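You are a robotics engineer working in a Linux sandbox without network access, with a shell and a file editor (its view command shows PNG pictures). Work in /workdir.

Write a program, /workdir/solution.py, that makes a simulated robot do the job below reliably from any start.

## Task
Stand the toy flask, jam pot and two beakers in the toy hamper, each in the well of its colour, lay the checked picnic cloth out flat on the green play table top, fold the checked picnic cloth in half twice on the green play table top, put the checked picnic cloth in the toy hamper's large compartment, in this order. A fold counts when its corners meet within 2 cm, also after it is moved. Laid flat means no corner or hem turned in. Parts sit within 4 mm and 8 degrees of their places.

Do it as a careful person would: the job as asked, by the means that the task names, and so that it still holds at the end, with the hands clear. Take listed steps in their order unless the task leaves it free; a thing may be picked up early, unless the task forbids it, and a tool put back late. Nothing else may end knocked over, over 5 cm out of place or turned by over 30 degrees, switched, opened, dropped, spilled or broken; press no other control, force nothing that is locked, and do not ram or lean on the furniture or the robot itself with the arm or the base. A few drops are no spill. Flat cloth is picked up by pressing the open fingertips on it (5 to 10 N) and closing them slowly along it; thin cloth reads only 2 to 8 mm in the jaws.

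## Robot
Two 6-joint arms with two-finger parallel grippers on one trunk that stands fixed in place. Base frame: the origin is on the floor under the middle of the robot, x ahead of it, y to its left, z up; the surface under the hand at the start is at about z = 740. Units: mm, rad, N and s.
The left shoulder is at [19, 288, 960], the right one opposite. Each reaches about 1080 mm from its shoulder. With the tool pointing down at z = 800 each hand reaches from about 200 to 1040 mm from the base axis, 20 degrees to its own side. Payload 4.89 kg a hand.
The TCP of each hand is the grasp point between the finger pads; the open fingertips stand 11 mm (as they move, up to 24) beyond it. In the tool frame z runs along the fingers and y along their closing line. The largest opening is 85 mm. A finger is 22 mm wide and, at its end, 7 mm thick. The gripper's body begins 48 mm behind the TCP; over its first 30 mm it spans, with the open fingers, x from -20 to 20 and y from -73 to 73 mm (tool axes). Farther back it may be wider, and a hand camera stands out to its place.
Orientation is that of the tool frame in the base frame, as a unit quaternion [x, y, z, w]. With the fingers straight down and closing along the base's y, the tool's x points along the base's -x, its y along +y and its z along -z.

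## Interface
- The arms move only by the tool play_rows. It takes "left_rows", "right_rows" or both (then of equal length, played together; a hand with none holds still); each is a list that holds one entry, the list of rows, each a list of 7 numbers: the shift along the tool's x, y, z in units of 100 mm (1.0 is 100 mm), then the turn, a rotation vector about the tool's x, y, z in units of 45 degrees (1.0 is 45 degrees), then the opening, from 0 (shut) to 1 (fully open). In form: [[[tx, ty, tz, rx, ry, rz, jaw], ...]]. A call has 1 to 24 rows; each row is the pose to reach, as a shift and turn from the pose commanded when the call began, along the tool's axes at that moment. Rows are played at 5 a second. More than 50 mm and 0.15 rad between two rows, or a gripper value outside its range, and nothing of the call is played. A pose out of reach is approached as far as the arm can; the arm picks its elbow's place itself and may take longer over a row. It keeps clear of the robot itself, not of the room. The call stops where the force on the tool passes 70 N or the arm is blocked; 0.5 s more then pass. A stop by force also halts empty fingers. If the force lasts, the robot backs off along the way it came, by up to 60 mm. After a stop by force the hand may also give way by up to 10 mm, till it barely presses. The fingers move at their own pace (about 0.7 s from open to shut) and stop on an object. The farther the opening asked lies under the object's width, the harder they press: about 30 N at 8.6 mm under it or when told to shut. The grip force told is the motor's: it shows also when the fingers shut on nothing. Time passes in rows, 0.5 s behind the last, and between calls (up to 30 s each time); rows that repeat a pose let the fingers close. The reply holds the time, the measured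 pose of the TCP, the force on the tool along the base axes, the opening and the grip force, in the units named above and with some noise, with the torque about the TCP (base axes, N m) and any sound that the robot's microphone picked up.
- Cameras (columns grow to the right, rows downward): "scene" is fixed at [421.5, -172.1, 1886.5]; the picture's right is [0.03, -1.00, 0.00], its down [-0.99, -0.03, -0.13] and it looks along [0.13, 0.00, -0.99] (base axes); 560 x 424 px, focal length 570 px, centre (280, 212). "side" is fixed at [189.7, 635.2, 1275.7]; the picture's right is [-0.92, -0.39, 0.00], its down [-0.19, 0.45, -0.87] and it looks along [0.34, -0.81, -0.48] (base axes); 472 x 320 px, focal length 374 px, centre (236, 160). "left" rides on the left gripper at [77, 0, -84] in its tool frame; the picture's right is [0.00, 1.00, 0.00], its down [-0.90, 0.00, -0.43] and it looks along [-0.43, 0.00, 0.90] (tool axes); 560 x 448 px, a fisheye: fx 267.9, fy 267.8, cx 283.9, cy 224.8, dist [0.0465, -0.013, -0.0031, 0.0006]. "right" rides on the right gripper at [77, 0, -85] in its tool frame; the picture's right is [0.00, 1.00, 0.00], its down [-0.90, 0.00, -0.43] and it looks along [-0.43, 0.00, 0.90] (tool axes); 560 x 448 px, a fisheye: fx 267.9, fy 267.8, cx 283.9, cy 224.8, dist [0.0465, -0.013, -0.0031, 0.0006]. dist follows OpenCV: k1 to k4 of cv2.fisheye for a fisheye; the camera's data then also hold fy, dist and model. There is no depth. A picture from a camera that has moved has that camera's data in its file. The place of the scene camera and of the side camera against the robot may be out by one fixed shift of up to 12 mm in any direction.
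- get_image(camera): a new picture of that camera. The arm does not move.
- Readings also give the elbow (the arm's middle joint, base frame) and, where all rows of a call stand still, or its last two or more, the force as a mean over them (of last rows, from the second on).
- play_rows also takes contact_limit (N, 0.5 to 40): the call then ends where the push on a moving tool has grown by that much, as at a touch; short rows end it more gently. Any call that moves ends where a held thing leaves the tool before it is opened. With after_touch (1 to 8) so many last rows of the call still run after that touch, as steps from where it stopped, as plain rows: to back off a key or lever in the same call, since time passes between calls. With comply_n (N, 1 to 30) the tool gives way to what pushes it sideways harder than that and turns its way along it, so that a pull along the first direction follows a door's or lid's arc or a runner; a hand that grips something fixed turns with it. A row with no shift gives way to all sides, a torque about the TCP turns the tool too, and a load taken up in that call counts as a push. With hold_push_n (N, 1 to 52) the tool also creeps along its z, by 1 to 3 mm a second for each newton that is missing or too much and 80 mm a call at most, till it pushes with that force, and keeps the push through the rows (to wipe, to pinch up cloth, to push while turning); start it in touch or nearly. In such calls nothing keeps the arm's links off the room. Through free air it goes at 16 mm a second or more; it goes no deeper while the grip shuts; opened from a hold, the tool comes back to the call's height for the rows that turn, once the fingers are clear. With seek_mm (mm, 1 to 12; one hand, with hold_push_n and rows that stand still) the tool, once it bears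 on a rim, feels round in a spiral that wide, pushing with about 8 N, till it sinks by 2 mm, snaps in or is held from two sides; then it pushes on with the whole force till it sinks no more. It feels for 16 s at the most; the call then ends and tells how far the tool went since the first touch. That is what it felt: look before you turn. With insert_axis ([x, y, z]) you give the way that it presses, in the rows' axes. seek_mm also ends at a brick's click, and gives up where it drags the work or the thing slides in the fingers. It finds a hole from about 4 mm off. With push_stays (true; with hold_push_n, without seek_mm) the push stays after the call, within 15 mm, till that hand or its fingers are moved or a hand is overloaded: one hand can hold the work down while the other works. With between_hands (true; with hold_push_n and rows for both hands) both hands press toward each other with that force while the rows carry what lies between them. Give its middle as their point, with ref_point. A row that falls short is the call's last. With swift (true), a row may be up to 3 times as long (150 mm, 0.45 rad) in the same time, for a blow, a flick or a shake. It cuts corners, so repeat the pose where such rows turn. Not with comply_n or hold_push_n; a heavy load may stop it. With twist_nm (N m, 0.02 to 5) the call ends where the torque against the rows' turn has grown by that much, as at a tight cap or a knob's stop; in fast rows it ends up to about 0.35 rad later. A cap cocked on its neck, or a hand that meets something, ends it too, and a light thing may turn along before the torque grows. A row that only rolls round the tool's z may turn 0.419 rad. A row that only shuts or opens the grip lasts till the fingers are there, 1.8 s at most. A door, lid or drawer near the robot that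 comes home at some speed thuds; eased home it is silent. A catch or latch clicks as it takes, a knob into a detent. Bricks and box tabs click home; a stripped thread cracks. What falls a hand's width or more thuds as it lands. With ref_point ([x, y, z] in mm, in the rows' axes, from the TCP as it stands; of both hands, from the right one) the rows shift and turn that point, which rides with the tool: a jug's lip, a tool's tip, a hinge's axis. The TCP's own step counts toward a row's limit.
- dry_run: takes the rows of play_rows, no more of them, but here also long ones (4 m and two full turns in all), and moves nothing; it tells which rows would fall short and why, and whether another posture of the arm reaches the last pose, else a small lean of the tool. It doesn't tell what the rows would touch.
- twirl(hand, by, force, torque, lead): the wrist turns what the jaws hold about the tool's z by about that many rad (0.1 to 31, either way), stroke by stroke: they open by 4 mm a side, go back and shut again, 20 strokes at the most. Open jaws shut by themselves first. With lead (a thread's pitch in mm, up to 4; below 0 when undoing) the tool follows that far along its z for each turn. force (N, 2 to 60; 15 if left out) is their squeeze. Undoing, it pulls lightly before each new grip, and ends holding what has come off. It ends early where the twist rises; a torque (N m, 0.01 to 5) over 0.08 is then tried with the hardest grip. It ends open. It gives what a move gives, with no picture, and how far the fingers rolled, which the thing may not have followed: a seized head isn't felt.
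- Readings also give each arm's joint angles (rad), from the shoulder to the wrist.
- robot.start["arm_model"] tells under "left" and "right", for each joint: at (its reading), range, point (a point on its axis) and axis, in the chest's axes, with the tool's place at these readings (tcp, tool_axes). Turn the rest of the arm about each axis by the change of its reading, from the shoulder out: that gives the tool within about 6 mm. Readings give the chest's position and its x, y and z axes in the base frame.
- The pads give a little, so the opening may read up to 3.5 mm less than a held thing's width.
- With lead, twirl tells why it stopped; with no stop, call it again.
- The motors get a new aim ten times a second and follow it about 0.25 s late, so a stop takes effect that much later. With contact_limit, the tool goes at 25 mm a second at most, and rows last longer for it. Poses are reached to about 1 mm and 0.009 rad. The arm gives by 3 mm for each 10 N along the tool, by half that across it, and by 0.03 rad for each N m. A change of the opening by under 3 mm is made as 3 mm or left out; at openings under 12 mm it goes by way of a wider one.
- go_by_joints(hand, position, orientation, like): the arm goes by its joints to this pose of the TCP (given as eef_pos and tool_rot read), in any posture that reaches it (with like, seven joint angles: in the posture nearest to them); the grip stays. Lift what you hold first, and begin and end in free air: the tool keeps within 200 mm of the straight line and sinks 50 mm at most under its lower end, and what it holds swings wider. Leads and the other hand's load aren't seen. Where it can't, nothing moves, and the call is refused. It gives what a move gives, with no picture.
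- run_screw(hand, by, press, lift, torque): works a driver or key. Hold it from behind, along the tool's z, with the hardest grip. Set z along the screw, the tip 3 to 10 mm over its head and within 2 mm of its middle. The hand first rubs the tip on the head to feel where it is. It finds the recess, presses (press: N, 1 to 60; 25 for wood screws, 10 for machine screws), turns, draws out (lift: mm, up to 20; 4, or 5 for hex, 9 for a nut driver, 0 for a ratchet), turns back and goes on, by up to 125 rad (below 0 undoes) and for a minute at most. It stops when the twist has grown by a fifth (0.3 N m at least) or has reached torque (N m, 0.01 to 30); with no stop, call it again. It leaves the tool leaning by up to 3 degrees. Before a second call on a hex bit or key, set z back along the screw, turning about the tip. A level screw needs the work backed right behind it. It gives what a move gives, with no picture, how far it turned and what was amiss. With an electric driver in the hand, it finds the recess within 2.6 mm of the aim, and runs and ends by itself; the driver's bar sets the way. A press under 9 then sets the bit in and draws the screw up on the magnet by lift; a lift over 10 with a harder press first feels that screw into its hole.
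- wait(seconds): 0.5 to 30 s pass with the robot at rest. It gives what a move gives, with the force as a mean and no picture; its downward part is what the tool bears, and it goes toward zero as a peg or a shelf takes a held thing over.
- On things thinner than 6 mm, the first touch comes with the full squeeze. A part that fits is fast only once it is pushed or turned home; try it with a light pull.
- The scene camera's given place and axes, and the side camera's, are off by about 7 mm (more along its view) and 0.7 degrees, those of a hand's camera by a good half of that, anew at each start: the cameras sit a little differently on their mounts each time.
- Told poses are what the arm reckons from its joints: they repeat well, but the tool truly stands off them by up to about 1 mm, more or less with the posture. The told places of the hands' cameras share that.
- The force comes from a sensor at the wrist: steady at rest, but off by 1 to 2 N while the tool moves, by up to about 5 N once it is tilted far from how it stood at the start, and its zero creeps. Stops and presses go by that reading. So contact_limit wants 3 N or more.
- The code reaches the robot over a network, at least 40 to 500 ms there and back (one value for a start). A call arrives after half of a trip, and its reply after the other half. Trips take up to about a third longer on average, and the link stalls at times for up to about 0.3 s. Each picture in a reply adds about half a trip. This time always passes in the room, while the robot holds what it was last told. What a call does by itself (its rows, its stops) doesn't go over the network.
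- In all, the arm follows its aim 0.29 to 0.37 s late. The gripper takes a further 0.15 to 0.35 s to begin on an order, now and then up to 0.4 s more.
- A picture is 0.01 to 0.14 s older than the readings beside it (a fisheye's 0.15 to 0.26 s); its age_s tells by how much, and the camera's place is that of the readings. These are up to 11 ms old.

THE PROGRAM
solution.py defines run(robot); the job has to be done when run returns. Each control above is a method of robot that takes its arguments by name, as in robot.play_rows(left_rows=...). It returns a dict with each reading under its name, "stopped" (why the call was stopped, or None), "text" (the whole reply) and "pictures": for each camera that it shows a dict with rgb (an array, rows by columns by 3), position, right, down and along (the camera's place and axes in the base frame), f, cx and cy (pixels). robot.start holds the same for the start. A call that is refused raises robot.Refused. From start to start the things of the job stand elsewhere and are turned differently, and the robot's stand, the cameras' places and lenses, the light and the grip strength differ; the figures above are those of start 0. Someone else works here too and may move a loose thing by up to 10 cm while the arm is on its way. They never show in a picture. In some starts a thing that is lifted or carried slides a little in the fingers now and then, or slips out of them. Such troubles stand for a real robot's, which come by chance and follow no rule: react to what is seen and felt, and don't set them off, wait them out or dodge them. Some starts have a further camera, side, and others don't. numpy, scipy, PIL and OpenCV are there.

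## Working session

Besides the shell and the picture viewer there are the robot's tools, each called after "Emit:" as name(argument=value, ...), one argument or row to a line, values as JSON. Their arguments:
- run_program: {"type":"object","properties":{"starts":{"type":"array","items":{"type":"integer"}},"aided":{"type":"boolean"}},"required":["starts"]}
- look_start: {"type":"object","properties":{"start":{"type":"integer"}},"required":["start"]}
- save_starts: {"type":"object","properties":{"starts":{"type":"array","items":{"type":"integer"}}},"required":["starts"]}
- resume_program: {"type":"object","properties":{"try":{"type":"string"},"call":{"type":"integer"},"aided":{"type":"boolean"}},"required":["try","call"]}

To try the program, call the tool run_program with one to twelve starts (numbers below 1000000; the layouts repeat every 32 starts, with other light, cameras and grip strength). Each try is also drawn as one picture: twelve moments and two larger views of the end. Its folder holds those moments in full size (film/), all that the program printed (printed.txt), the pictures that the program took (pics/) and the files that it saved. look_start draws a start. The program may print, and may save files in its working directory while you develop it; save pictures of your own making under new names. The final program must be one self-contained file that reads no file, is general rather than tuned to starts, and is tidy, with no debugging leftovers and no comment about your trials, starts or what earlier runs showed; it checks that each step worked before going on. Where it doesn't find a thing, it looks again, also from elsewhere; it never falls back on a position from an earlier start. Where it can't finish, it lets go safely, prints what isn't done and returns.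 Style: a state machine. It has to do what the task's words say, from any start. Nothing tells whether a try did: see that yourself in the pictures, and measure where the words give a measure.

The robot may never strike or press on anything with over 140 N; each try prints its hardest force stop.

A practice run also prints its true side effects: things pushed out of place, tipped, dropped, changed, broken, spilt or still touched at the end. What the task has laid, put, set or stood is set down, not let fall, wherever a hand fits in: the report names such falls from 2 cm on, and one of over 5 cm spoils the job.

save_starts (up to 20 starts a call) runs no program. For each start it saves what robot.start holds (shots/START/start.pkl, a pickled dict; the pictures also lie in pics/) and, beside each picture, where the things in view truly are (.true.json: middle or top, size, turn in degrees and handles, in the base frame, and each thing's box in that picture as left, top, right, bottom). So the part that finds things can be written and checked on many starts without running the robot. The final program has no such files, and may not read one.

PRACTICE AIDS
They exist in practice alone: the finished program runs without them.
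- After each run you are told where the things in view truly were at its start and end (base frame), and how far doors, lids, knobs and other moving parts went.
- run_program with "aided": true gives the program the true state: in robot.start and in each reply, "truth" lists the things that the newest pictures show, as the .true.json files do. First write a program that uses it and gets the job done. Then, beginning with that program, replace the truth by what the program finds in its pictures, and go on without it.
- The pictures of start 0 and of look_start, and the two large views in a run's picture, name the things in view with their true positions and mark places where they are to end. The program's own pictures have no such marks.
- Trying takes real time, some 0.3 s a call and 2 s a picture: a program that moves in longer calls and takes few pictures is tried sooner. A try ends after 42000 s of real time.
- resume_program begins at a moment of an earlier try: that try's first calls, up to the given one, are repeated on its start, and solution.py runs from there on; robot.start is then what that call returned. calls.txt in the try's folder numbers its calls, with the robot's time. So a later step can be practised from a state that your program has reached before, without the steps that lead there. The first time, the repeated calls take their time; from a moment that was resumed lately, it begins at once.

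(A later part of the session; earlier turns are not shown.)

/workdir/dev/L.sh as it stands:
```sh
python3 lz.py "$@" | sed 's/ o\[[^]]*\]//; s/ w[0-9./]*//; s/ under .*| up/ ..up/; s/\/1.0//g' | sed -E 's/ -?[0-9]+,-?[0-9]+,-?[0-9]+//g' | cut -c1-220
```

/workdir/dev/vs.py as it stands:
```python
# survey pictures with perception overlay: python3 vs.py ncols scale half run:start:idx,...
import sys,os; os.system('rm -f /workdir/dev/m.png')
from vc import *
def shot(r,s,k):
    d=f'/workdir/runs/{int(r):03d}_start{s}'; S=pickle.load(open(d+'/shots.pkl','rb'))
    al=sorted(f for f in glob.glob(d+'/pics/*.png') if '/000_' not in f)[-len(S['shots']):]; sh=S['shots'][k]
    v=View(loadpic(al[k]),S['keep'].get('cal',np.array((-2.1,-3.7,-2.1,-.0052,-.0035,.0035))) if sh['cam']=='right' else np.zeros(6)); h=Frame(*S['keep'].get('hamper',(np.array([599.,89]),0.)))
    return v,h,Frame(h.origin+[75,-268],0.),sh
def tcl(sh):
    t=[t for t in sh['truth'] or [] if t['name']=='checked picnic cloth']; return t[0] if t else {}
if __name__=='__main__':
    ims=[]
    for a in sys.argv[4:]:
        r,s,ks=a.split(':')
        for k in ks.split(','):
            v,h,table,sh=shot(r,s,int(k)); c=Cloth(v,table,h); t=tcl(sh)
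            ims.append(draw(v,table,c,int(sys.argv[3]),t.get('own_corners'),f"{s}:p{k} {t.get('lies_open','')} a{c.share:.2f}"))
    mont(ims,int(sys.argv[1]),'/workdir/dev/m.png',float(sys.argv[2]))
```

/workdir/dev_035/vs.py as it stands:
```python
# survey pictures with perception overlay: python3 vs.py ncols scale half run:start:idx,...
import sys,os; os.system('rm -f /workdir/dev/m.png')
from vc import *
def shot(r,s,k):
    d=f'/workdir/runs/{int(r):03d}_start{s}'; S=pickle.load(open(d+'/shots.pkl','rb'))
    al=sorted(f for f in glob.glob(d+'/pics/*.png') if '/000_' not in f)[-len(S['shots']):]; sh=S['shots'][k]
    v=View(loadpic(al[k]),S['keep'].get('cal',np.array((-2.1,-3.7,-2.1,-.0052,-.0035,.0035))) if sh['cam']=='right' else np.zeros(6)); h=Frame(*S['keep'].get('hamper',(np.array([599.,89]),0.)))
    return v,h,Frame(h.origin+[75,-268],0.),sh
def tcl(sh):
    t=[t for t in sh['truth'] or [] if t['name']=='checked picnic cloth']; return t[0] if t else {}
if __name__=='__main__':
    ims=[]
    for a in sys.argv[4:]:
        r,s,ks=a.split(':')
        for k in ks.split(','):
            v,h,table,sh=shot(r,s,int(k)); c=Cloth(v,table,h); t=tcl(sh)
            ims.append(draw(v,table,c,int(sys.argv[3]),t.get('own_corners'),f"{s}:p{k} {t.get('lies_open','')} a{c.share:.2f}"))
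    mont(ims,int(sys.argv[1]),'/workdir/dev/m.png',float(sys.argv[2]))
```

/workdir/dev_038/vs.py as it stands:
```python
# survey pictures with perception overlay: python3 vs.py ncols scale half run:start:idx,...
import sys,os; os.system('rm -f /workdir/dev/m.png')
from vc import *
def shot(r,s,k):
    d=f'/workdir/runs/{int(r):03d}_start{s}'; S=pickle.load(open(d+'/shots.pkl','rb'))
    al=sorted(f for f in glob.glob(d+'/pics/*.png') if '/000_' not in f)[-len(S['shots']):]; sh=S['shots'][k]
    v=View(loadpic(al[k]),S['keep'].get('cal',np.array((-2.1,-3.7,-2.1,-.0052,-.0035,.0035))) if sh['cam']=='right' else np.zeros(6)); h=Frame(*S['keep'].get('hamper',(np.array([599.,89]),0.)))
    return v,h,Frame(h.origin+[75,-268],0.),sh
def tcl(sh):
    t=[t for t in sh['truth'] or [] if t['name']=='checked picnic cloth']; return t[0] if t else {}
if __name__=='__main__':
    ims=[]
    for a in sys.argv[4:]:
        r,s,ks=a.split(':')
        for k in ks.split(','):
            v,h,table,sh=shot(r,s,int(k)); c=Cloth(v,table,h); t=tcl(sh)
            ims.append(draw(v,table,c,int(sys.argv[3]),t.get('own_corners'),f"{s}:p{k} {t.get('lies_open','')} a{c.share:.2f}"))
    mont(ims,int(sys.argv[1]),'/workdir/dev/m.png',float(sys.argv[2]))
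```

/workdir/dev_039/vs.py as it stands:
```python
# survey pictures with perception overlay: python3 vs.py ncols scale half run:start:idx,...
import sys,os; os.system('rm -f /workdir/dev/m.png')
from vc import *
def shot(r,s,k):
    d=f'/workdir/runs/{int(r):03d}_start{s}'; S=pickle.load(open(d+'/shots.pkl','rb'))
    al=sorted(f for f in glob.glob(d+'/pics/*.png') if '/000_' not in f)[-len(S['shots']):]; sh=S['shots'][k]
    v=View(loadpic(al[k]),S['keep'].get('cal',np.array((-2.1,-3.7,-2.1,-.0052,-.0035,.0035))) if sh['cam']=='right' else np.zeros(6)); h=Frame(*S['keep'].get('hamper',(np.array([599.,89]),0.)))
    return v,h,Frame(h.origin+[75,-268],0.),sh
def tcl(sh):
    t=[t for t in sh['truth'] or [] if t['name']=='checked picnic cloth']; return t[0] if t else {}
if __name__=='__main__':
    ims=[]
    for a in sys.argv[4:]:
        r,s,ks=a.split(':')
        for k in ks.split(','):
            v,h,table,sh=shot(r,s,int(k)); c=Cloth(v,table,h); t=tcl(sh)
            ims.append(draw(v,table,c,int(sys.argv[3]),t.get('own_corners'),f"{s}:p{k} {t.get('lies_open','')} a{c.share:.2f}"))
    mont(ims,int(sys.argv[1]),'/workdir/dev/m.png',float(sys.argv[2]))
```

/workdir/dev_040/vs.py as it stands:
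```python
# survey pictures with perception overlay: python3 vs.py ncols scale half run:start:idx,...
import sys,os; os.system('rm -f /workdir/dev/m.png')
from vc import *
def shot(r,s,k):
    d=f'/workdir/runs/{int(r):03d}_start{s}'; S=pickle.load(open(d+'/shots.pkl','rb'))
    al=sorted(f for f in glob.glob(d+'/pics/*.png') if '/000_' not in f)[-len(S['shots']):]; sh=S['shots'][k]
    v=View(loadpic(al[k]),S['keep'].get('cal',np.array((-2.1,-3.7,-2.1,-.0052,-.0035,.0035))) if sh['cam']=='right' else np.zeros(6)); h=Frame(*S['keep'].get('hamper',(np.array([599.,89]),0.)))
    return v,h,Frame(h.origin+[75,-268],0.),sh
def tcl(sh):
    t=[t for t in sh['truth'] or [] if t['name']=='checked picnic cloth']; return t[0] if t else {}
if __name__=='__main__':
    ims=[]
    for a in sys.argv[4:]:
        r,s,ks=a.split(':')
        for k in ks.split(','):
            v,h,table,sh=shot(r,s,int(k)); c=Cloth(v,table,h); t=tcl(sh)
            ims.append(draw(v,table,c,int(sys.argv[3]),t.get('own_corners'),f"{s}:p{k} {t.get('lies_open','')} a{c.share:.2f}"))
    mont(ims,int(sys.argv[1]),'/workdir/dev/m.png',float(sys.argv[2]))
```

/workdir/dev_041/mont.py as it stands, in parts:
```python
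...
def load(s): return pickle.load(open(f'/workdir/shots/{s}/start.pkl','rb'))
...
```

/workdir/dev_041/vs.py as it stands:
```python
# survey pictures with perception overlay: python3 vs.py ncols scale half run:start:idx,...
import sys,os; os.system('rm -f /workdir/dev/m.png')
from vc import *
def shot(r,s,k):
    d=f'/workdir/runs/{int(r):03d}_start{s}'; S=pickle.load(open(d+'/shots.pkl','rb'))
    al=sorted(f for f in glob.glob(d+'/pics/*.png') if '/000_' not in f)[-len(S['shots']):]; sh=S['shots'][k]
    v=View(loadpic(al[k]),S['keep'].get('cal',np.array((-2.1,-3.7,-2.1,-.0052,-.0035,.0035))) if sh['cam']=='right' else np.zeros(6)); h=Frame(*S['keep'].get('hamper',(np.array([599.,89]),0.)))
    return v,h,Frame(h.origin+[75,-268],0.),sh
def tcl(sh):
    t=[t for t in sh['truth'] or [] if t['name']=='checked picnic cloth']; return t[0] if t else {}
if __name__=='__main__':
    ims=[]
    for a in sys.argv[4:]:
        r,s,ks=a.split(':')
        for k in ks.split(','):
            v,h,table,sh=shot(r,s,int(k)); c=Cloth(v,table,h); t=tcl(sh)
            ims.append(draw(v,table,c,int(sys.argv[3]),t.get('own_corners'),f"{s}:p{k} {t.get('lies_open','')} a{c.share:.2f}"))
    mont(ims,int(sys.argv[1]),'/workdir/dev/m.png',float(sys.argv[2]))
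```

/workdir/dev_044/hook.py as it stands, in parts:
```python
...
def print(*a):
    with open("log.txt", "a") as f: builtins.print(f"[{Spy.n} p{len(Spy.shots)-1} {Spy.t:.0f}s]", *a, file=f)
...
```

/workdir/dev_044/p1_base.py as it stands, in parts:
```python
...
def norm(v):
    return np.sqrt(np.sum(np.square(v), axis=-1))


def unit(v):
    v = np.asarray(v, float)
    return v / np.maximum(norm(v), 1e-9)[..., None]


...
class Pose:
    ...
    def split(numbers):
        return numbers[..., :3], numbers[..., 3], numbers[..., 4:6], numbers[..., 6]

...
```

```bash
cd /workdir/dev; cat > f4.py <<'EOF'
import sys,re,glob,numpy as np
for r in sys.argv[1:]:
  for f in sorted(glob.glob(f'/workdir/runs/{r}_start*/log.txt')):
    s=f.split('start')[1].split('/')[0]; st=None; rec={}
    for l in open(f):
        w=l.split('] ',1)[-1].split()
        C=np.array(re.findall(r'(-?\d+),(-?\d+),(-?\d+)',l),int)
        if not w: continue
        if w[0]=='==': st=w[1]
        if w[0]=='pin': rec['pin']=' '.join(w[1:])
        if len(C)!=4: continue
        if w[0]=='SEE' and 'down' not in rec: rec['pre']=C
        if st=='FOLD_TWICE' and w[0] in('under','shut','up','down','half'): rec[w[0]]=C; rec[w[0]+'p']=l.split()[1]
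        if w[0]=='SEE' and 'down' in rec:
            o=np.argsort(rec['pre'][:,0]); n,fa=o[:2],o[2:]; F=lambda K:K[fa,:2].mean(0)
            rel=lambda K:' '.join('%3d,%3d,%2d'%(*(K[i,:2]-F(rec['down'])),K[i,2]) for i in n)
            side='L' if rec['pre'][n,1].mean()>float(re.search(r'edge \[ *\S+ +(\S+?) *\]',''.join(x for x in open(f) if 'edge [' in x))[1]) else 'R'
            print(r,'%3s'%s,side,'%4s'%rec['downp'],'down',rel(rec['down']),'| half',rel(rec['half']),'| end',rel(C),'far',(F(C)-F(rec['down'])).round().astype(int),re.search(r'top \d+',l)[0],rec.get('pin')); rec={}
EOF
python3 f4.py 043 044 | sort -k3,3; cat pp.py
```

```text
044 160 L  p79 down   2,  2,18  -1, -4,11 | half  12, -7, 1   3, -9, 7 | end  13,-13, 1   1, -9, 6 far [  5 -20] top 22 7.3 [2.1, 0.5, 1.6]
044 160 L p131 down   4, -8,20   3, -9,20 | half  22,-21, 1  20,-18, 3 | end  22,-21, 1  20,-17, 3 far [ 2 -2] top 22 7.6 [1.2, 0.3, 1.5]
044 162 L  p81 down  -2, -5,20  -4, -3,21 | half  12,-16, 1  11,-15, 1 | end  12,-16, 1  11,-15, 1 far [0 0] top 17 7.5 [0.0, 0.5, -4.0]
044 182 L  p64 down  -1,  0,24   4, -5,22 | half  13,-10, 2  14,-11, 7 | end  13,-10, 3  14,-10, 7 far [ 4 -4] top 17 6.0 [-1.1, -0.2, 3.0]
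043  94 R  p79 down   7,  7,21  -1,  4,22 | half   8,  2,22  -1, -1,23 | end   9, -3, 5   6, -6, 5 far [-1 -5] top 16 7.3 [0.7, 0.0, 2.2]
043  97 R  p58 down  -1,  2,26  -5,  4,22 | half  -1, -4,26  -5, -1,22 | end   4,-10,10   3, -8, 7 far [2 4] top 18 7.5 [-1.8, 0.1, 0.6]
043  97 R p130 down  -6, -4,22 -10, -1,19 | half  -6,-10,23  -9, -8,20 | end   1,-13, 5  -6,-10, 9 far [ 2 -6] top 15 6.7 [-1.8, 1.1, -0.3]
043  99 R  p55 down   1,  3,21  -6,  1,22 | half   2, -1,22  -6, -3,22 | end   2, -7, 8   0, -8, 5 far [-1 -2] top 14 8.3 [0.4, -1.0, 0.8]
043 101 R p104 down   3,  3,22   1,  1,23 | half   3,  0,22   1, -1,24 | end   4, -2, 3   4, -8, 1 far [-2 -3] top 21 10.0 [0.4, -0.1, 1.3]
043 132 R  p64 down  -3,  2,21  -4,  3,20 | half  -3, -4,22  -3, -2,21 | end   5,-11, 2  -1,-11, 8 far [  0 -11] top 15 8.2 [2.1, 1.1, 2.1]
044 163 R  p65 down   2,  2,21  -3, -1,22 | half   3, -7,23  -1,-10,24 | end   3,-13, 4   3,-14, 3 far [  0 -12] top 18 7.2 [0.1, -0.4, 1.9]
044 164 R  p81 down  -1, -1,26  -4,  7,15 | half   0, -8,27  -3,  0,16 | end   7,-14, 2   1, -6, 3 far [2 0] top 23 8.2 [-0.7, 0.1, 2.4]
044 165 R  p61 down   2,  2,22  -6,  0,22 | half   3, -4,23  -5, -7,23 | end   4, -9,10   0,-11,10 far [-2 -8] top 17 7.2 [-1.2, 0.2, 1.2]
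044 169 R  p65 down  -4, -1,24 -20,  4,18 | half  -3, -7,24 -19, -2,18 | end   4,-11, 7 -10, -9, 3 far [ 0 -7] top 21 6.6 [0.4, -2.7, 3.1]
044 169 R p115 down  -2, -2,26  -7, 10,14 | half  -1, -8,26  -6,  4,14 | end   1,-12, 6  -4, -2, 4 far [ 1 -8] top 22 7.9 [-0.1, -2.6, 3.1]
044 172 R  p75 down   4,  2,21  -5,  2,20 | half   6, -7,23  -4, -8,22 | end   7,-12,10   1,-11, 2 far [ 0 -3] top 18 6.8 [-0.7, -1.7, 2.2]
044 172 R p130 down  10, 10,19  -2,  4,20 | half  11,  5,20  -1,  0,21 | end  15,  0,10   5, -4, 2 far [ 0 -6] top 22 6.5 [-0.9, -2.2, 2.0]
044 190 R  p73 down   0,  5,21  -1,  3,22 | half   1,  0,22   0, -2,23 | end   3, -6, 6   5, -6, 1 far [ 1 -8] top 16 8.2 [1.2, 2.0, 0.8]
044 206 R  p79 down  -4, -4,19 -15,-10,22 | half  -3, -9,20 -14,-14,23 | end  -1,-13, 4  -6,-18, 1 far [  0 -10] top 13 6.8 [-2.6, -1.0, 0.7]
# raw pictures: python3 pp.py ncols scale run:start:idx,..
import sys; A=sys.argv[1:]; sys.argv=sys.argv[:1]
from vs import *
ims=[]
for a in A[2:]:
    r,s,ks=a.split(':')
    for k in ks.split(','):
        v,h,table,sh=shot(r,s,int(k)); im=np.clip(v.rgb,0,255).astype(np.uint8).copy(); im=cv2.resize(im,(560,448)) if im.shape[1]!=560 or im.shape[0]!=448 else im; t=tcl(sh)
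        for p in t.get('own_corners',[]): cv2.circle(im,tuple(int(x) for x in v.project(p)*[560/v.rgb.shape[1],448/v.rgb.shape[0]]),4,(0,0,255),1)
        cv2.putText(im,f'{s}:p{k}',(3,18),0,.7,(255,255,0),2); ims.append(im)
mont(ims,int(A[0]),'/workdir/dev/m.png',float(A[1]))
```

```bash
cd /workdir/dev; cat > f5.py <<'EOF'
import sys,re; A=sys.argv[1:]; sys.argv=sys.argv[:1]
from vs import *
def tip(r,s,k):
    d=f'/workdir/runs/{int(r):03d}_start{s}'; S=pickle.load(open(d+'/shots.pkl','rb'))
    al=sorted(f for f in glob.glob(d+'/pics/*.png') if '/000_' not in f)[-len(S['shots']):]; P=json.load(open(al[k][:-4]+'.json'))
    ri,dn,a=(np.array(P[x],float) for x in('right','down','along')); X=-.9*dn-.43*a; Z=-.43*dn+.9*a
    return np.array(P['position'])-77*unit(X)+(84.5+24)*unit(Z)
import json
for r in A:
  for f in sorted(glob.glob(f'/workdir/runs/{r}_start*/log.txt')):
    s=f.split('start')[1].split('/')[0]; st=None; rec={}
    for l in open(f):
        w=l.split('] ',1)[-1].split()
        if not w: continue
        if w[0]=='==': st=w[1]
        if st=='FOLD_TWICE' and w[0] in('under','shut','down','half'):
            k=int(l.split()[1][1:]); rec[w[0]]=np.array([tip(r,s,k-1),tip(r,s,k)])
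            if w[0]=='half': print(r,s,'apart shut %.0f down %.0f'%(norm(rec['shut'][0]-rec['shut'][1]),norm(rec['down'][0]-rec['down'][1])),'right moved',(rec['half'][1]-rec['down'][1]).round(1))
EOF
python3 f5.py 044; head -c 1200 ../runs/044_start182/calls.txt; ls ../runs/044_start182/pics | sed -n 130,134p
```

```text
044 160 apart shut 111 down 113 right moved [ 0.5 -4.4 -0.1]
044 160 apart shut 109 down 112 right moved [ 1.7 -7.5  0.4]
044 162 apart shut 110 down 115 right moved [ 1.3 -5.8  1. ]
044 163 apart shut 109 down 111 right moved [ 0.8 -9.   1.3]
044 164 apart shut 107 down 117 right moved [ 1.1 -7.5  1. ]
044 165 apart shut 109 down 111 right moved [ 1.1 -7.8  0.3]
044 169 apart shut 113 down 115 right moved [ 0.6 -6.4 -0.1]
044 169 apart shut 113 down 117 right moved [ 1.3 -6.4  0.5]
044 172 apart shut 113 down 116 right moved [  1.2 -10.1   2. ]
044 172 apart shut 117 down 116 right moved [ 0.4 -5.1  0.2]
044 182 apart shut 111 down 115 right moved [ 1.2 -6.2  0.7]
044 190 apart shut 114 down 114 right moved [ 0.8 -5.7  1.2]
044 206 apart shut 111 down 119 right moved [ 0.7 -4.8  0.8]
1 4.2 s play_rows
2 4.4 s get_image
3 9.5 s play_rows
4 9.7 s get_image
5 12.4 s play_rows
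6 12.6 s get_image
7 16.7 s play_rows
8 16.9 s get_image
9 20.9 s play_rows
10 21.1 s get_image
11 24.3 s play_rows
12 24.5 s get_image
13 28.3 s play_rows
14 28.5 s get_image
15 30.6 s play_rows
16 30.9 s get_image
17 34.4 s play_rows
18 34.6 s get_image
19 36.4 s play_rows
20 38.7 s play_rows
21 40.9 s play_rows
22 41.1 s get_image
23 44.1 s play_rows
24 44.3 s get_image
25 47.3 s play_rows
26 47.5 s get_image
27 49.0 s play_rows
28 49.3 s get_image
29 51.7 s play_rows
30 51.9 s get_image
31 53.6 s play_rows
32 55.9 s play_rows
33 57.9 s play_rows
34 58.1 s get_image
35 61.1 s play_rows
36 61.3 s get_image
37 64.2 s play_rows
38 64.5 s get_image
39 66.6 s play_rows
40 66.8 s get_image
41 70.0 s play_rows
42 70.2 s get_image
43 72.0 s play_rows
44 74.3 s play_rows
45 76.5 s play_rows
46 76.7 s get_image
47 79.3 s play_rows
48 79.5 s get_image
49 82.4 s play_rows
50 82.6 s get_image
51 84.8 s play_rows
52 85.0 s get_image
53 87.7 s play_rows
54 87.9 s get_image
55 89.7 s play_rows
56 92.0 s play_rows
57 94.0 s play_rows
58 94.2 s get_image
59 98.0 s play_rows
60 98.2 s get_image
61 104.2 s pl240_left.png
241_right.json
241_right.png
243_right.json
243_right.png
```

```bash
cd /workdir/dev; python3 pp.py 4 0.75 044:182:63,64,65,66 044:162:80,81,82,83 044:160:130,131,132,133
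```

```text
(no output)
```

View /workdir/dev/m.png

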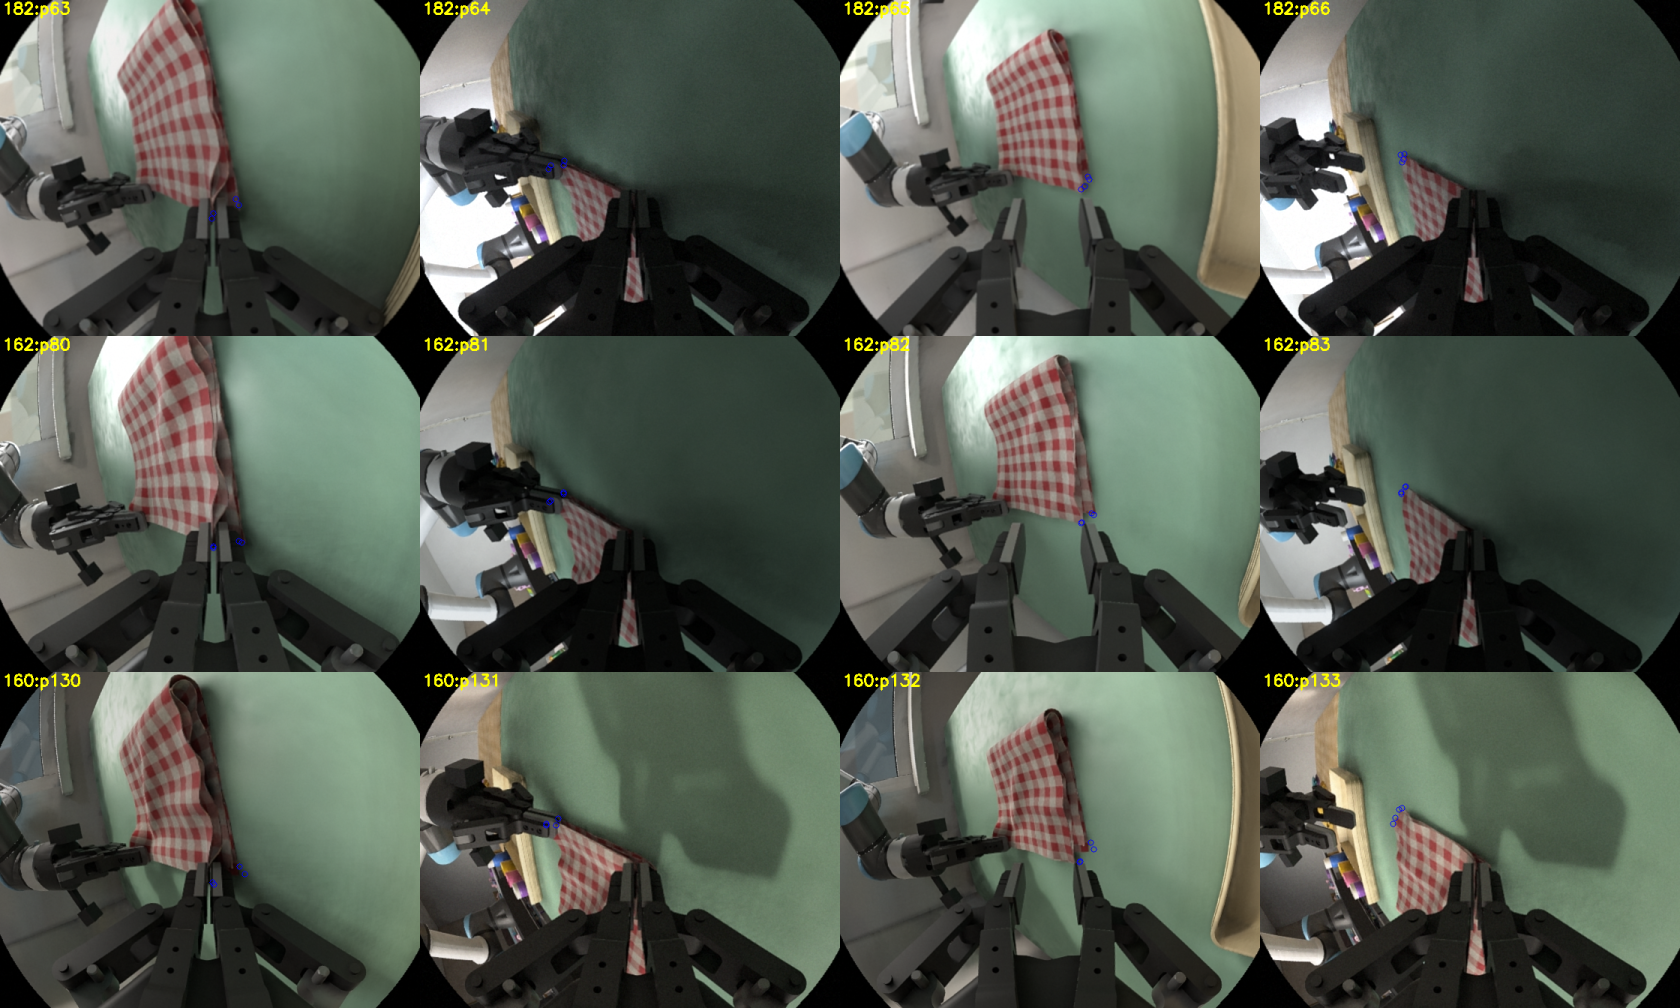

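```bash
cd /workdir/dev; for s in 182 163 165 206 190 162 152 207 172; do tail -1 ../runs/044_start$s/log.txt; done; nproc; sh L.sh 044 182 163 165 206 190; grep -h "While" ../runs/044_start207/log.txt | head -3; grep -l "wells are not seen" ../runs/0*/log.txt
```

```text
[259 p82 603s] real 2941
[267 p83 638s] real 2770
[255 p79 656s] real 3059
[262 p95 662s] real 2682
[304 p91 678s] real 3673
[338 p99 868s] real 4121
[460 p110 1116s] real 6127
[405 p91 1154s] real 5525
[552 p148 1353s] real 6139
2

--- 182 >p25 .22^62
98s LAY -  c0.6 @150 >p29 .32^44
148s LAY 1  c0.6 @74 >p33 .59^31
200s LAY 1 -/0.4  c1.0 @0 str212 >p38 .8^20 P-- >p39 .85^19 210 u13 z10
275s LAY 0 1  c0.6 @0 >p42 .91^14 275 u10 z4 P21 >p44 .94^11 279 u8 z6 P03 >p46 .95^9 285 u9 z6 P10 >p48 .95^9 285 u8 z6
377s FOLD1 c0.3 @0 >p50 .5^11 S6 b7.4 sl >p53 .5^8 S5 sl >p55 .49^8 >p56 .49^8 S7
    ..up p62 0 ^139 | down p64 [2.0, 2.0] ^24 >p67 .26^17 S15 b3.0 sl >p70 .26^17 S15 sl >p72 .26^9 S15
    under p76 [62.4, 62.4] ^9 | shut p78 [4.0, 3.6] ^23 | down p80 [4.3, 2.6] ^40
596s END open 0.26 top 16 [0.87, 0.81, 0.77, 0.87] share 0.25 [143. 143. 144. 147.] unev 5.0 [-7.1 10.9] S12
--- 163 >p25 .22^64
98s LAY 3/0.7  c1.1 @150 >p29 .62^42
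151s LAY 1 -/0.0  c2.7 @0 str265 >p34 .82^21 295 u103 z4
216s LAY 0 3  c2.4 @0 >p36 .93^16 274 u15 z5 P01 >p37 .92^15 266 u10 z5 P30 >p39 .96^10 286 u6 z5 U3:6 >p41 .96^10 288 u7 z5
310s LAY 1 0  c0.7 @0 >p44 .93^20 278 u8 z4 P12 >p46 .96^18 280 u7 z4 P30 >p48 .98^9 291 u6 z4 U3:6 >p50 .98^9 290 u7 z4
409s FOLD1 c0.4 @0 >p52 .51^8 S6 b7.0 sl >p55 .5^8 S7 sl >p57 .5^8 S6
    ..up p63 0 ^142 | down p65 [2.1, 2.4] ^28 >p68 .26^18 S5 b2.0 sl >p71 .27^18 S5 sl >p73 .25^9 S6
    under p77 [62.4, 51.3] ^9 | shut p79 [5.1, 3.9] ^21 | down p81 [5.1, 3.6] ^38
630s END open 0.24 top 18 [0.86, 0.86, 0.81, 0.91] share 0.25 [144. 138. 144. 146.] unev 3.7 [-8.1 -1.6] S5
--- 165 >p25 .21^63
106s LAY 1  c0.7 @119 >p29 .33^44
162s LAY 0  c0.9 @119 >p33 .35^31
230s LAY -/0.9  c0.9 @120 >p37 .45^41
285s LAY 2 1  c2.2 @0 >p41 .91^26 265 u22 z11 P-2 >p42 .96^20 284 u14 z11 U3:6 >p43 .96^20 283 u14 z11 U0:7 >p45 .96^20 283 u14 z9 U1:11 >p46 .98^12 292 u8 z9
400s FOLD1 c0.7 @0 >p48 .5^9 S8 b6.0 sl >p51 .53^10 S10 sl >p53 .53^10 S9
    ..up p59 0 ^140 | down p61 [2.0, 2.0] ^26 >p64 .26^17 S11 b4.0 sl >p67 .26^16 S11 sl >p69 .26^12 S10
    under p73 [62.0, 50.4] ^12 | shut p75 [4.8, 6.4] ^21 | down p77 [4.8, 4.0] ^37
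649s END open 0.26 top 18 [0.84, 0.82, 0.79, 0.82] share 0.26 [145. 147. 145. 145.] unev 5.0 [-9.6 -4. ] S10
--- 206 !! theells are not seen clearly !! the wells are not seen clearly !! the wells are not seen clearly !! the wells are not seen clearly >p49 .27^59
191s LAY 3  c1.2 @150 >p53 .42^42
241s LAY 3 -/0.0  c4.6 @0 str282 >p58 .66^44
308s LAY 1 2  c9.2 @-180 >p62 .94^18 281 u9 z8 P32 >p64 .96^18 282 u10 z4
390s FOLD1 c2.5 @0 >p66 .5^11 S10 b8.0 sl >p69 .49^25 S13 sl >p71 .49^13 S11
    ..up p77 95 ^138 | down p79 [1.9, 2.6] ^23 >p82 .26^13 S16 b4.0 sl >p85 .24^12 S16
    under p89 [62.4, 50.6] ^12 | shut p91 [6.4, 6.7] ^15 | down p93 [6.1, 3.8] ^36
654s END open 0.26 top 16 [0.81, 0.73, 0.69, 0.84] share 0.25 [147. 142. 145. 146.] unev 2.9 [-7.5 -5.5] S9
--- 190 !! the pink beaker is not between the jaws >p28 .22^65
103s LAY 3/0.6  c0.9 @150 >p32 .35^36
148s LAY 3/0.3 -/0.0  c2.0 @0 str153 >p37 .37^29
213s LAY 3/0.0 0/0.0  c1.9 @0 str169 >p42 .36^27
270s LAY 1  c0.8 @149 >p46 .59^34
320s LAY 1/0.3 -/0.0  c2.1 @-180 str204 >p51 .78^25
383s LAY 1 0  c1.1 @0 str174 >p54 .92^24 272 u14 z3 P01 >p56 .95^16 284 u8 z3 P12 >p58 .97^11 289 u6 z3
462s FOLD1 c0.5 @0 >p60 .5^16 S5 b8.0 sl >p63 .53^16 S6 sl >p65 .51^16 S5
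    ..up p71 0 ^140 | down p73 [2.0, 2.0] ^27 >p76 .25^16 S6 b5.0 sl >p79 .26^16 S6 sl >p81 .26^14 S7
    under p85 [62.4, 50.4] ^14 | shut p87 [3.2, 4.0] ^19 | down p89 [2.8, 4.4] ^40
672s END open 0.26 top 18 [0.91, 0.85, 0.77, 0.91] share 0.25 [144. 145. 144. 144.] unev 4.4 [-8.2  2.6] S9
[277 p65 770s] While trying to lay the cloth out flat: the cloth has slipped out of the jaws
../runs/044_start206/log.txt
```

```bash
cd /workdir/dev; cat p2_vision.py p3_toys.py
```

```text
# ---------------------------------------------------------------------------------------- pictures

TABLE_CHROMA = np.array([-0.20, -0.14])
OWN_FINGERS = np.array([(0, 448), (70, 328), (125, 322), (165, 266), (206, 266), (206, 335), (188, 355), (215, 392),
                        (353, 392), (380, 355), (362, 335), (362, 266), (403, 266), (443, 322), (498, 328), (560, 440),
                        (560, 448)], np.int32)


def pick(layer, pixels, blend=cv2.INTER_LINEAR):
    """The layer's values at a row or a grid of pixels."""
    if not pixels.size:
        return np.zeros(pixels.shape[:-1] + layer.shape[2:])
    values = cv2.remap(np.asarray(layer, np.float32), pixels.reshape(len(pixels), -1, 2).astype(np.float32), None, blend)
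    return values.reshape(pixels.shape[:-1] + layer.shape[2:])


class View:
    """One picture with its camera. Colours are judged against the table's green, which shows the cast."""

    def __init__(self, picture, mount_error):
        self.picture = picture
        self.fisheye = picture.get("model") == "fisheye"
        self.focal = np.array([picture["f"], picture.get("fy", picture["f"])])
        self.middle = np.array([picture["cx"], picture["cy"]]) - 0.5
        self.remount(mount_error)
        self.rgb = np.asarray(picture["rgb"], np.float32)
        self.log = np.log(cv2.GaussianBlur(self.rgb, (0, 0), 0.7) + 4)
        red, blue = self.log[..., 0] - self.log[..., 1], self.log[..., 2] - self.log[..., 1]
        self.green = (red + blue < -0.17) & (red < -0.02) & (blue < -0.02)
        cast = [np.median(c[self.green]) for c in (red, blue)] - TABLE_CHROMA if self.green.sum() > 2000 else (0, 0)
        self.red, self.blue = red - np.float32(cast[0]), blue - np.float32(cast[1])
        self.white = ramp(self.red + self.blue, -0.22, -0.12) * ramp(-np.hypot(self.red, self.blue), -0.36, -0.24)
        self.clear = np.ones(red.shape, np.float32)
        if self.fisheye:
            self.clear = cv2.circle(0 * self.clear, tuple(int(c) for c in self.middle), 290, 1, -1)
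            cv2.fillPoly(self.clear, [OWN_FINGERS], 0)

    def remount(self, error):
        """Corrects the camera's told place by a shift and a turn in its own axes."""
        axes = np.column_stack([self.picture[name] for name in ("right", "down", "along")])
        self.position = np.asarray(self.picture["position"]) + axes @ error[:3]
        self.axes = axes @ turn(error[3:])

    def bend(self, angle):
        return np.polyval([*self.picture["dist"][::-1], 1.0], angle ** 2)

    def project(self, points):
        seen = (np.asarray(points, float) - self.position) @ self.axes
        if not self.fisheye:
            return self.middle + self.focal * seen[..., :2] / np.maximum(seen[..., 2:], 1.0)
        angle = np.arctan2(norm(seen[..., :2]), seen[..., 2])
        return self.middle + self.focal * unit(seen[..., :2]) * (angle * self.bend(np.minimum(angle, 1.4)))[..., None]

    def on_level(self, pixels, z):
        """The points at height z that the pixels show."""
        flat = (np.asarray(pixels, float) - self.middle) / self.focal
        if self.fisheye:
            angle = norm(flat)
            for _ in range(6):
                angle = norm(flat) / self.bend(angle)
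            flat = unit(flat) * np.tan(np.minimum(angle, 1.5))[..., None]
        rays = at(flat, 1.0) @ self.axes.T
        return self.position + rays * ((z - self.position[2]) / np.minimum(rays[..., 2:], -1e-3))

    def sample(self, layers, points):
        """The values of the picture's layers at a grid of points."""
        pixels = self.project(points)
        return [pick(layer, pixels) for layer in layers]

    def colour(self, name):
        """How surely, from 0 to 1, each pixel has the named colour."""
        red, blue = self.red, self.blue
        if name == "blue":
            return ramp(blue - red, 0.25, 0.55) * ramp(-red, 0.05, 0.15) * ramp(blue, 0.0, 0.15)
        if name == "yellow":
            return ramp(-blue, 0.33, 0.55) * ramp(red, -0.08, 0.0)
        if name == "purple":
            return ramp(blue, 0.1, 0.3) * ramp(red, -0.02, 0.06) * ramp(blue - red, 0.0, 0.08)
        if name == "straw":
            return ramp(red, -0.08, -0.02) * ramp(red, 0.35, 0.25) * ramp(-blue, 0.07, 0.14) * ramp(-blue, 0.6, 0.45)
        if name == "pink":
            return ramp(red, 0.05, 0.25) * ramp(blue - 0.22 * red, -0.02, 0.04) * ramp(red - blue, -0.04, 0.04)
        return ramp(red, 0.25, 0.45) * ramp(0.22 * red - np.abs(blue), -0.02, 0.04)


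class Map:
    """A grid of points on a level; rows run along the frame's x and columns along its y."""

    def __init__(self, frame, half, pitch, z=TABLE_Z):
        self.frame, self.half, self.pitch = frame, np.asarray(half, float), pitch
        x, y = (np.arange(-h, h + pitch / 2, pitch) for h in self.half)
        self.points = at(frame.world(np.stack(np.meshgrid(x, y, indexing="ij"), axis=-1)), z)

    def world(self, cells):
        return self.frame.world(np.asarray(cells, float) * self.pitch - self.half)

    def cells(self, points):
        return (self.frame.local(points) + self.half) / self.pitch


def find_rectangle(votes, grid, half, turns):
    """The frame of the rectangle of that size that gathers the most votes on the grid, or None."""
    size = tuple(int(2 * length / grid.pitch) | 1 for length in half[::-1])
    middle = tuple((np.array(votes.shape[::-1]) - 1) / 2)
    best = (0.2, None)
    for degrees in turns:
        turned = cv2.warpAffine(votes, cv2.getRotationMatrix2D(middle, -degrees, 1), votes.shape[::-1])
        scores = cv2.GaussianBlur(cv2.blur(turned, size, borderType=cv2.BORDER_CONSTANT), (0, 0), 1.5)
        _, score, _, cell = cv2.minMaxLoc(scores)
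        if score > best[0]:
            frame = Frame(grid.world(middle[::-1]), grid.frame.yaw + np.radians(degrees))
            best = (score, Frame(frame.world((np.array(cell) - middle)[::-1] * grid.pitch), frame.yaw))
    return best[1]


def find_table(views):
    """The frame in the middle of the green table top, or None."""
    grid = Map(Frame(np.array([750.0, 0.0]), 0.0), (750, 1100), 5.0)
    green, clear = np.max([view.sample([view.green * view.clear, view.clear], grid.points) for view in views], axis=0)
    return find_rectangle(2 * green - clear, grid, TABLE_HALF, np.arange(-30, 31, 1.0))


def find_near_edge(view, table):
    """The table's frame, set so that its near edge is where the view shows it."""
    grid = Map(Frame(table.world((-TABLE_HALF[0], table.local(view.position)[1])), table.yaw), (18, 240), 1.0)
    green, clear = view.sample([view.green, view.clear], grid.points)
    crisp = np.flatnonzero((green[:5].max(axis=0) < 0.5) & (green[-5:].min(axis=0) > 0.5) & (clear.min(axis=0) > 0.5))
    if len(crisp) < 100 or np.ptp(crisp) < 200:
        return table
    edge = grid.world(np.column_stack([np.sum(1 - green[:, crisp], axis=0) - 0.5, crisp]))
    along, point = cv2.fitLine(edge.astype(np.float32), cv2.DIST_HUBER, 0, 0.01, 0.01).reshape(2, 2).astype(float)
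    seen = Frame(point, table.yaw + wrap(2 * (bearing(along) - table.yaw) - np.pi) / 2)
    return Frame(seen.world((TABLE_HALF[0], -table.local(point)[1])), seen.yaw)

# ---------------------------------------------------------------------------------------- hamper and toys

class Toy(namedtuple("Toy", "name colour contrast well_y grip_at body cap")):
    """A round toy; its coloured body and its white cap are each given as rings of (height, radius)."""

    @property
    def well(self):
        return np.array([WELL_ROW_X, self.well_y])

    @property
    def height(self):
        return max(height for height, _ in self.body + self.cap)

    @property
    def radius(self):
        return max(radius for _, radius in self.body + self.cap)


TOYS = (Toy("flask", "blue", (-1.0, 0.0, 1.0), 72.0, 50.0, ((0, 16), (54, 16), (68, 14)), ((68, 14), (82, 12.3))),
        Toy("jam pot", "purple", (0.2, -1.0, 0.8), -72.0, 36.0, ((0, 17), (41, 17)), ((41, 17), (48, 17))),
        Toy("yellow beaker", "yellow", (0.5, 0.5, -1.0), 24.0, 38.0, ((0, 14.5), (50, 17.3)), ()),
        Toy("pink beaker", "pink", (0.7, -1.0, 0.3), -24.0, 38.0, ((0, 14.5), (50, 17.3)), ()))


def find_hamper(view, table):
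    """The frame in the middle of the hamper, the straw-coloured rectangle on the table, or None."""
    grid = Map(table, TABLE_HALF, 1.5, HAMPER_RIM_Z)
    votes = view.sample([(view.colour("straw") - view.green) * view.clear], grid.points)[0]
    return find_rectangle(votes, grid, HAMPER_HALF, np.arange(-40, 41, 1.0))


def find_well(view, toy, hamper):
    """The middle of the well's rim, as exactly as the view shows it."""
    layer = cv2.GaussianBlur(view.rgb @ (np.float32(toy.contrast) + np.float32(0.17)), (0, 0), 0.8)
    spokes, radii = heading(np.linspace(0, 2 * np.pi, 48, endpoint=False)), np.arange(13.0, 24.1, 0.25)
    centre = hamper.world(toy.well)
    for _ in range(3):
        profiles, clear = view.sample([layer, view.clear], at(centre + radii[:, None, None] * spokes, WELL_RIM_Z))
        crest = radii[cv2.blur(profiles, (1, 9)).argmax(axis=0)]
        points = (centre + crest[:, None] * spokes)[clear.min(axis=0) > 0.5]
        if len(points) < 36:
            return None
        circle = least_squares(lambda c: norm(points - c[:2]) - c[2], [*centre, WELL_RADIUS], loss="cauchy", f_scale=0.6)
        centre = circle.x[:2]
    coloured = view.sample([view.colour(toy.colour)], at(points, WELL_RIM_Z))[0].mean() > 0.4
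    return at(centre, WELL_RIM_Z) if coloured and np.median(np.abs(circle.fun)) < 0.8 else None


def calibrate(views, hamper):
    """The mounting error of a hand's camera and the hamper's frame that make all views of the wells agree."""
    sights = [(view, toy, find_well(view, toy, seen)) for view, seen in views for toy in TOYS]
    sights = [(view, toy, view.project(centre)) for view, toy, centre in sights if centre is not None]
    if len(sights) < 9:
        raise Trouble("the wells are not seen clearly")

    def misfit(numbers):
        frame = Frame(numbers[6:8], numbers[8])
        for view, _ in views:
            view.remount(numbers[:6])
        pixels = [view.project(at(frame.world(toy.well), WELL_RIM_Z)) - pixel for view, toy, pixel in sights]
        return np.concatenate([np.ravel(pixels) / 0.4, numbers[:3] / 5.0, numbers[3:6] / 0.008])

    found = least_squares(misfit, [*np.zeros(6), *hamper.origin, hamper.yaw], loss="soft_l1",
                          x_scale=[1, 1, 1, 0.003, 0.003, 0.003, 1, 1, 0.003])
    misfit(found.x)
    print("cal", len(sights), found.x[:3], np.degrees(found.x[3:6]), found.x[6:8], np.degrees(found.x[8]).round(2), "rms", (found.fun[:-6].std() * .4).round(2))  #DBG
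    return found.x[:6], Frame(found.x[6:8], found.x[8])


class Sighting(namedtuple("Sighting", "toy middle axis")):
    """A toy at a place, with its axis pointing from its foot to its top."""

    def level(self, height):
        """The point of the axis that far above the foot."""
        return self.middle + (height - self.toy.height / 2) * self.axis

    @property
    def upright(self):
        return self.axis[2] > 0.9

    def hulls(self, view):
        """The points around the body, and around the cap, as the view would show them."""
        across = unit(np.cross(self.axis, [1.0, 0.0, 0.0] if self.upright else UP))
        circle = heading(np.linspace(0, 2 * np.pi, 36, endpoint=False)) @ [across, np.cross(self.axis, across)]
        parts = [np.vstack([self.level(height) + radius * circle for height, radius in rings])
                 for rings in (self.toy.body, self.toy.cap) if rings]
        return [part[cv2.convexHull(view.project(part).astype(np.float32), returnPoints=False)[:, 0]] for part in parts]

    def labels(self, view):
        """A picture with 1 on the body and 2 on the cap."""
        labels = np.zeros(view.clear.shape, np.uint8)
        parts = list(enumerate(self.hulls(view), 1))
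        cap_in_front = (view.position - self.level(self.toy.body[-1][0])) @ self.axis > 0
        for label, hull in parts if cap_in_front else parts[::-1]:
            cv2.fillConvexPoly(labels, np.round(view.project(hull) * 16).astype(np.int32), label, shift=4)
        return labels

    def likeness(self, view, colour):
        """1 where the colour fills the body and no more, and the cap is white."""
        labels = self.labels(view) * (view.clear > 0)
        body, cap = labels == 1, labels == 2
        rim = (cv2.dilate(labels, np.ones((11, 11))) > 0) & (cv2.dilate(labels, np.ones((3, 3))) == 0)
        found = colour[body].sum() + view.white[cap].sum() - colour[rim].sum()
        return float(found / max(np.count_nonzero(labels), 150))

    def edges(self, view, reach):
        """Points of the outline with their normals in the picture, and the pixels of the nearest true edges."""
        labels, points, normals = self.labels(view), [], []
        for label, hull in enumerate(self.hulls(view), 1):
            outline = spaced(hull, 2.0, view.project(hull))
            pixels = view.project(outline)
            outward = -left_of(unit(np.roll(pixels, -1, axis=0) - np.roll(pixels, 1, axis=0)))
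            inside, outside = (pick(labels, pixels + way * outward, cv2.INTER_NEAREST) for way in (-1.5, 1.5))
            shown = (inside == label) & (outside < label) & (pick(view.clear, pixels) > 0.5)
            points.append(outline[shown])
            normals.append(outward[shown])
        points, normals = np.vstack(points), np.vstack(normals)
        steps = np.arange(-reach, reach + 0.1, 0.25)
        lines = view.project(points)[:, None] + steps[:, None] * normals[:, None]
        change = pick(view.rgb, lines + normals[:, None]) - pick(view.rgb, lines - normals[:, None])
        strength = norm(change - 0.5 * change.mean(axis=-1, keepdims=True)) * (1 - 0.5 * (steps / reach) ** 2)
        sharp = strength.max(axis=1) > 6
        return points[sharp], normals[sharp], lines[np.arange(len(lines)), strength.argmax(axis=1)][sharp]

    def fitted(self, view, shifts, turns=()):
        """The sighting, shifted along and turned about the given directions till it lies on the view's edges."""
        shifts, turns, sighting = np.reshape(shifts, (-1, 3)), np.reshape(turns, (-1, 3)) / 30.0, self
        for reach in (7.0, 5.0, 3.0, 2.0):
            points, normals, pixels = sighting.edges(view, reach)

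            def misfit(numbers):
                shift, rot = numbers[:len(shifts)] @ shifts, turn(numbers[len(shifts):] @ turns)
                moved = view.project(sighting.middle + shift + (points - sighting.middle) @ rot.T)
                return np.concatenate([np.sum((moved - pixels) * normals, axis=-1), 0.3 * numbers])

            found = least_squares(misfit, np.zeros(len(shifts) + len(turns)), loss="cauchy", f_scale=reach / 3).x
            sighting = Sighting(self.toy, sighting.middle + found[:len(shifts)] @ shifts,
                                turn(found[len(shifts):] @ turns) @ sighting.axis)
        return sighting


def floor_under(point, hamper):
    return HAMPER_FLOOR_Z if hamper.beyond(HAMPER_HALF, point) < 0 else TABLE_Z


def colour_outside_well(view, toy, hamper):
    ring = hamper.world(toy.well + (WELL_RADIUS + 5) * heading(np.arange(0, 6.3, 0.3)))
    well = view.project(np.vstack([at(ring, HAMPER_FLOOR_Z), at(ring, WELL_RIM_Z)]))
    return cv2.fillConvexPoly(view.colour(toy.colour), cv2.convexHull(well.astype(np.int32)), 0)


def find_toy(view, toy, table, hamper):
    """The toy as it stands or lies outside its well, or None."""
    colour = colour_outside_well(view, toy, hamper) * view.clear
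    solid = cv2.morphologyEx((colour > 0.5).astype(np.uint8), cv2.MORPH_OPEN, np.ones((3, 3)))
    _, _, sizes, centres = cv2.connectedComponentsWithStats(cv2.morphologyEx(solid, cv2.MORPH_CLOSE, np.ones((7, 7))))
    on_table = table.beyond(TABLE_HALF, view.on_level(centres, WELL_RIM_Z)) < 5
    blobs = [blob for blob in np.argsort(-sizes[:, -1]) if blob and on_table[blob] and sizes[blob, -1] > 60]
    guesses = []
    for blob in blobs[:2]:
        floor = floor_under(view.on_level(centres[blob], WELL_RIM_Z), hamper)
        for axis in (UP, *at(heading(np.radians(np.arange(0, 360, 20))), 0)):
            z = floor + (toy.height / 2 if axis[2] else toy.radius - 0.5)
            guess = Sighting(toy, view.on_level(centres[blob], z), axis)
            for _ in range(2):
                body = np.argwhere((guess.labels(view) == 1) & (view.clear > 0))
                drawn = body.mean(axis=0)[::-1] if len(body) else centres[blob]
                guess = guess._replace(middle=guess.middle + view.on_level(centres[blob], z) - view.on_level(drawn, z))
            guesses.append(guess)

    def merit(sighting):
        return sighting.likeness(view, colour) + 0.05 * sighting.upright

    likely = sorted(guesses, key=lambda guess: -merit(guess) - guess.upright)[:len(blobs[:2]) + 4]
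    best = max((guess.fitted(view, LEVEL_AXES, () if guess.upright else UP) for guess in likely), key=merit, default=None)
    return best if best and merit(best) > 0.5 else None
```

```bash
cd /workdir/dev; head -14 ../runs/044_start206/log.txt | cut -c1-160; python3 pp.py 3 0.8 044:206:0,1,2,6,7,8; grep -h "cal " ../runs/04[034]_start*/log.txt | awk '{print $5}' | sort -n | uniq -c; grep -B3 -A4 "not between" ../runs/044_start190/log.txt | cut -c1-150
```

```text
[0 p-1 0s] == SURVEY
[6 p2 14s] While trying to find the table and the hamper: the wells are not seen clearly
[7 p2 18s] == SURVEY
[16 p8 33s] While trying to find the table and the hamper: the wells are not seen clearly
[17 p8 37s] == SURVEY
[26 p14 52s] While trying to find the table and the hamper: the wells are not seen clearly
[27 p14 57s] == SURVEY
[36 p20 71s] While trying to find the table and the hamper: the wells are not seen clearly
[37 p20 76s] == SURVEY
[46 p26 91s] cal 12 [  0.2   2.2 -15.1] [-0.1 -0.3  0. ] [ 649.9 -166.9] 0.05 rms 0.13
[48 p27 96s] == STAND_TOYS
[50 p28 101s] == STAND_TOYS
[54 p30 109s] take flask lean 0.0 [0.1 0.1 0. ] 0.95
[58 p32 116s] hamper [[-0.7, 1.0], [-1.1, -0.0], [-0.7, 0.7], [-0.9, 0.3]]
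      2 11
     34 12
[48 p19 72s] in well yellow beaker 0.4 0.82
[48 p19 72s] == STAND_TOYS
[52 p21 78s] take pink beaker lean 0.0 [0.2 1.5 0. ] 0.0
[52 p21 78s] While trying to stand the toys in their wells: the pink beaker is not between the jaws
[53 p21 81s] == STAND_TOYS
[55 p22 85s] == STAND_TOYS
[59 p24 90s] take pink beaker lean 0.0 [0.2 0.8 0. ] 0.83
[63 p26 94s] hamper [[-0.1, 0.1]]
```

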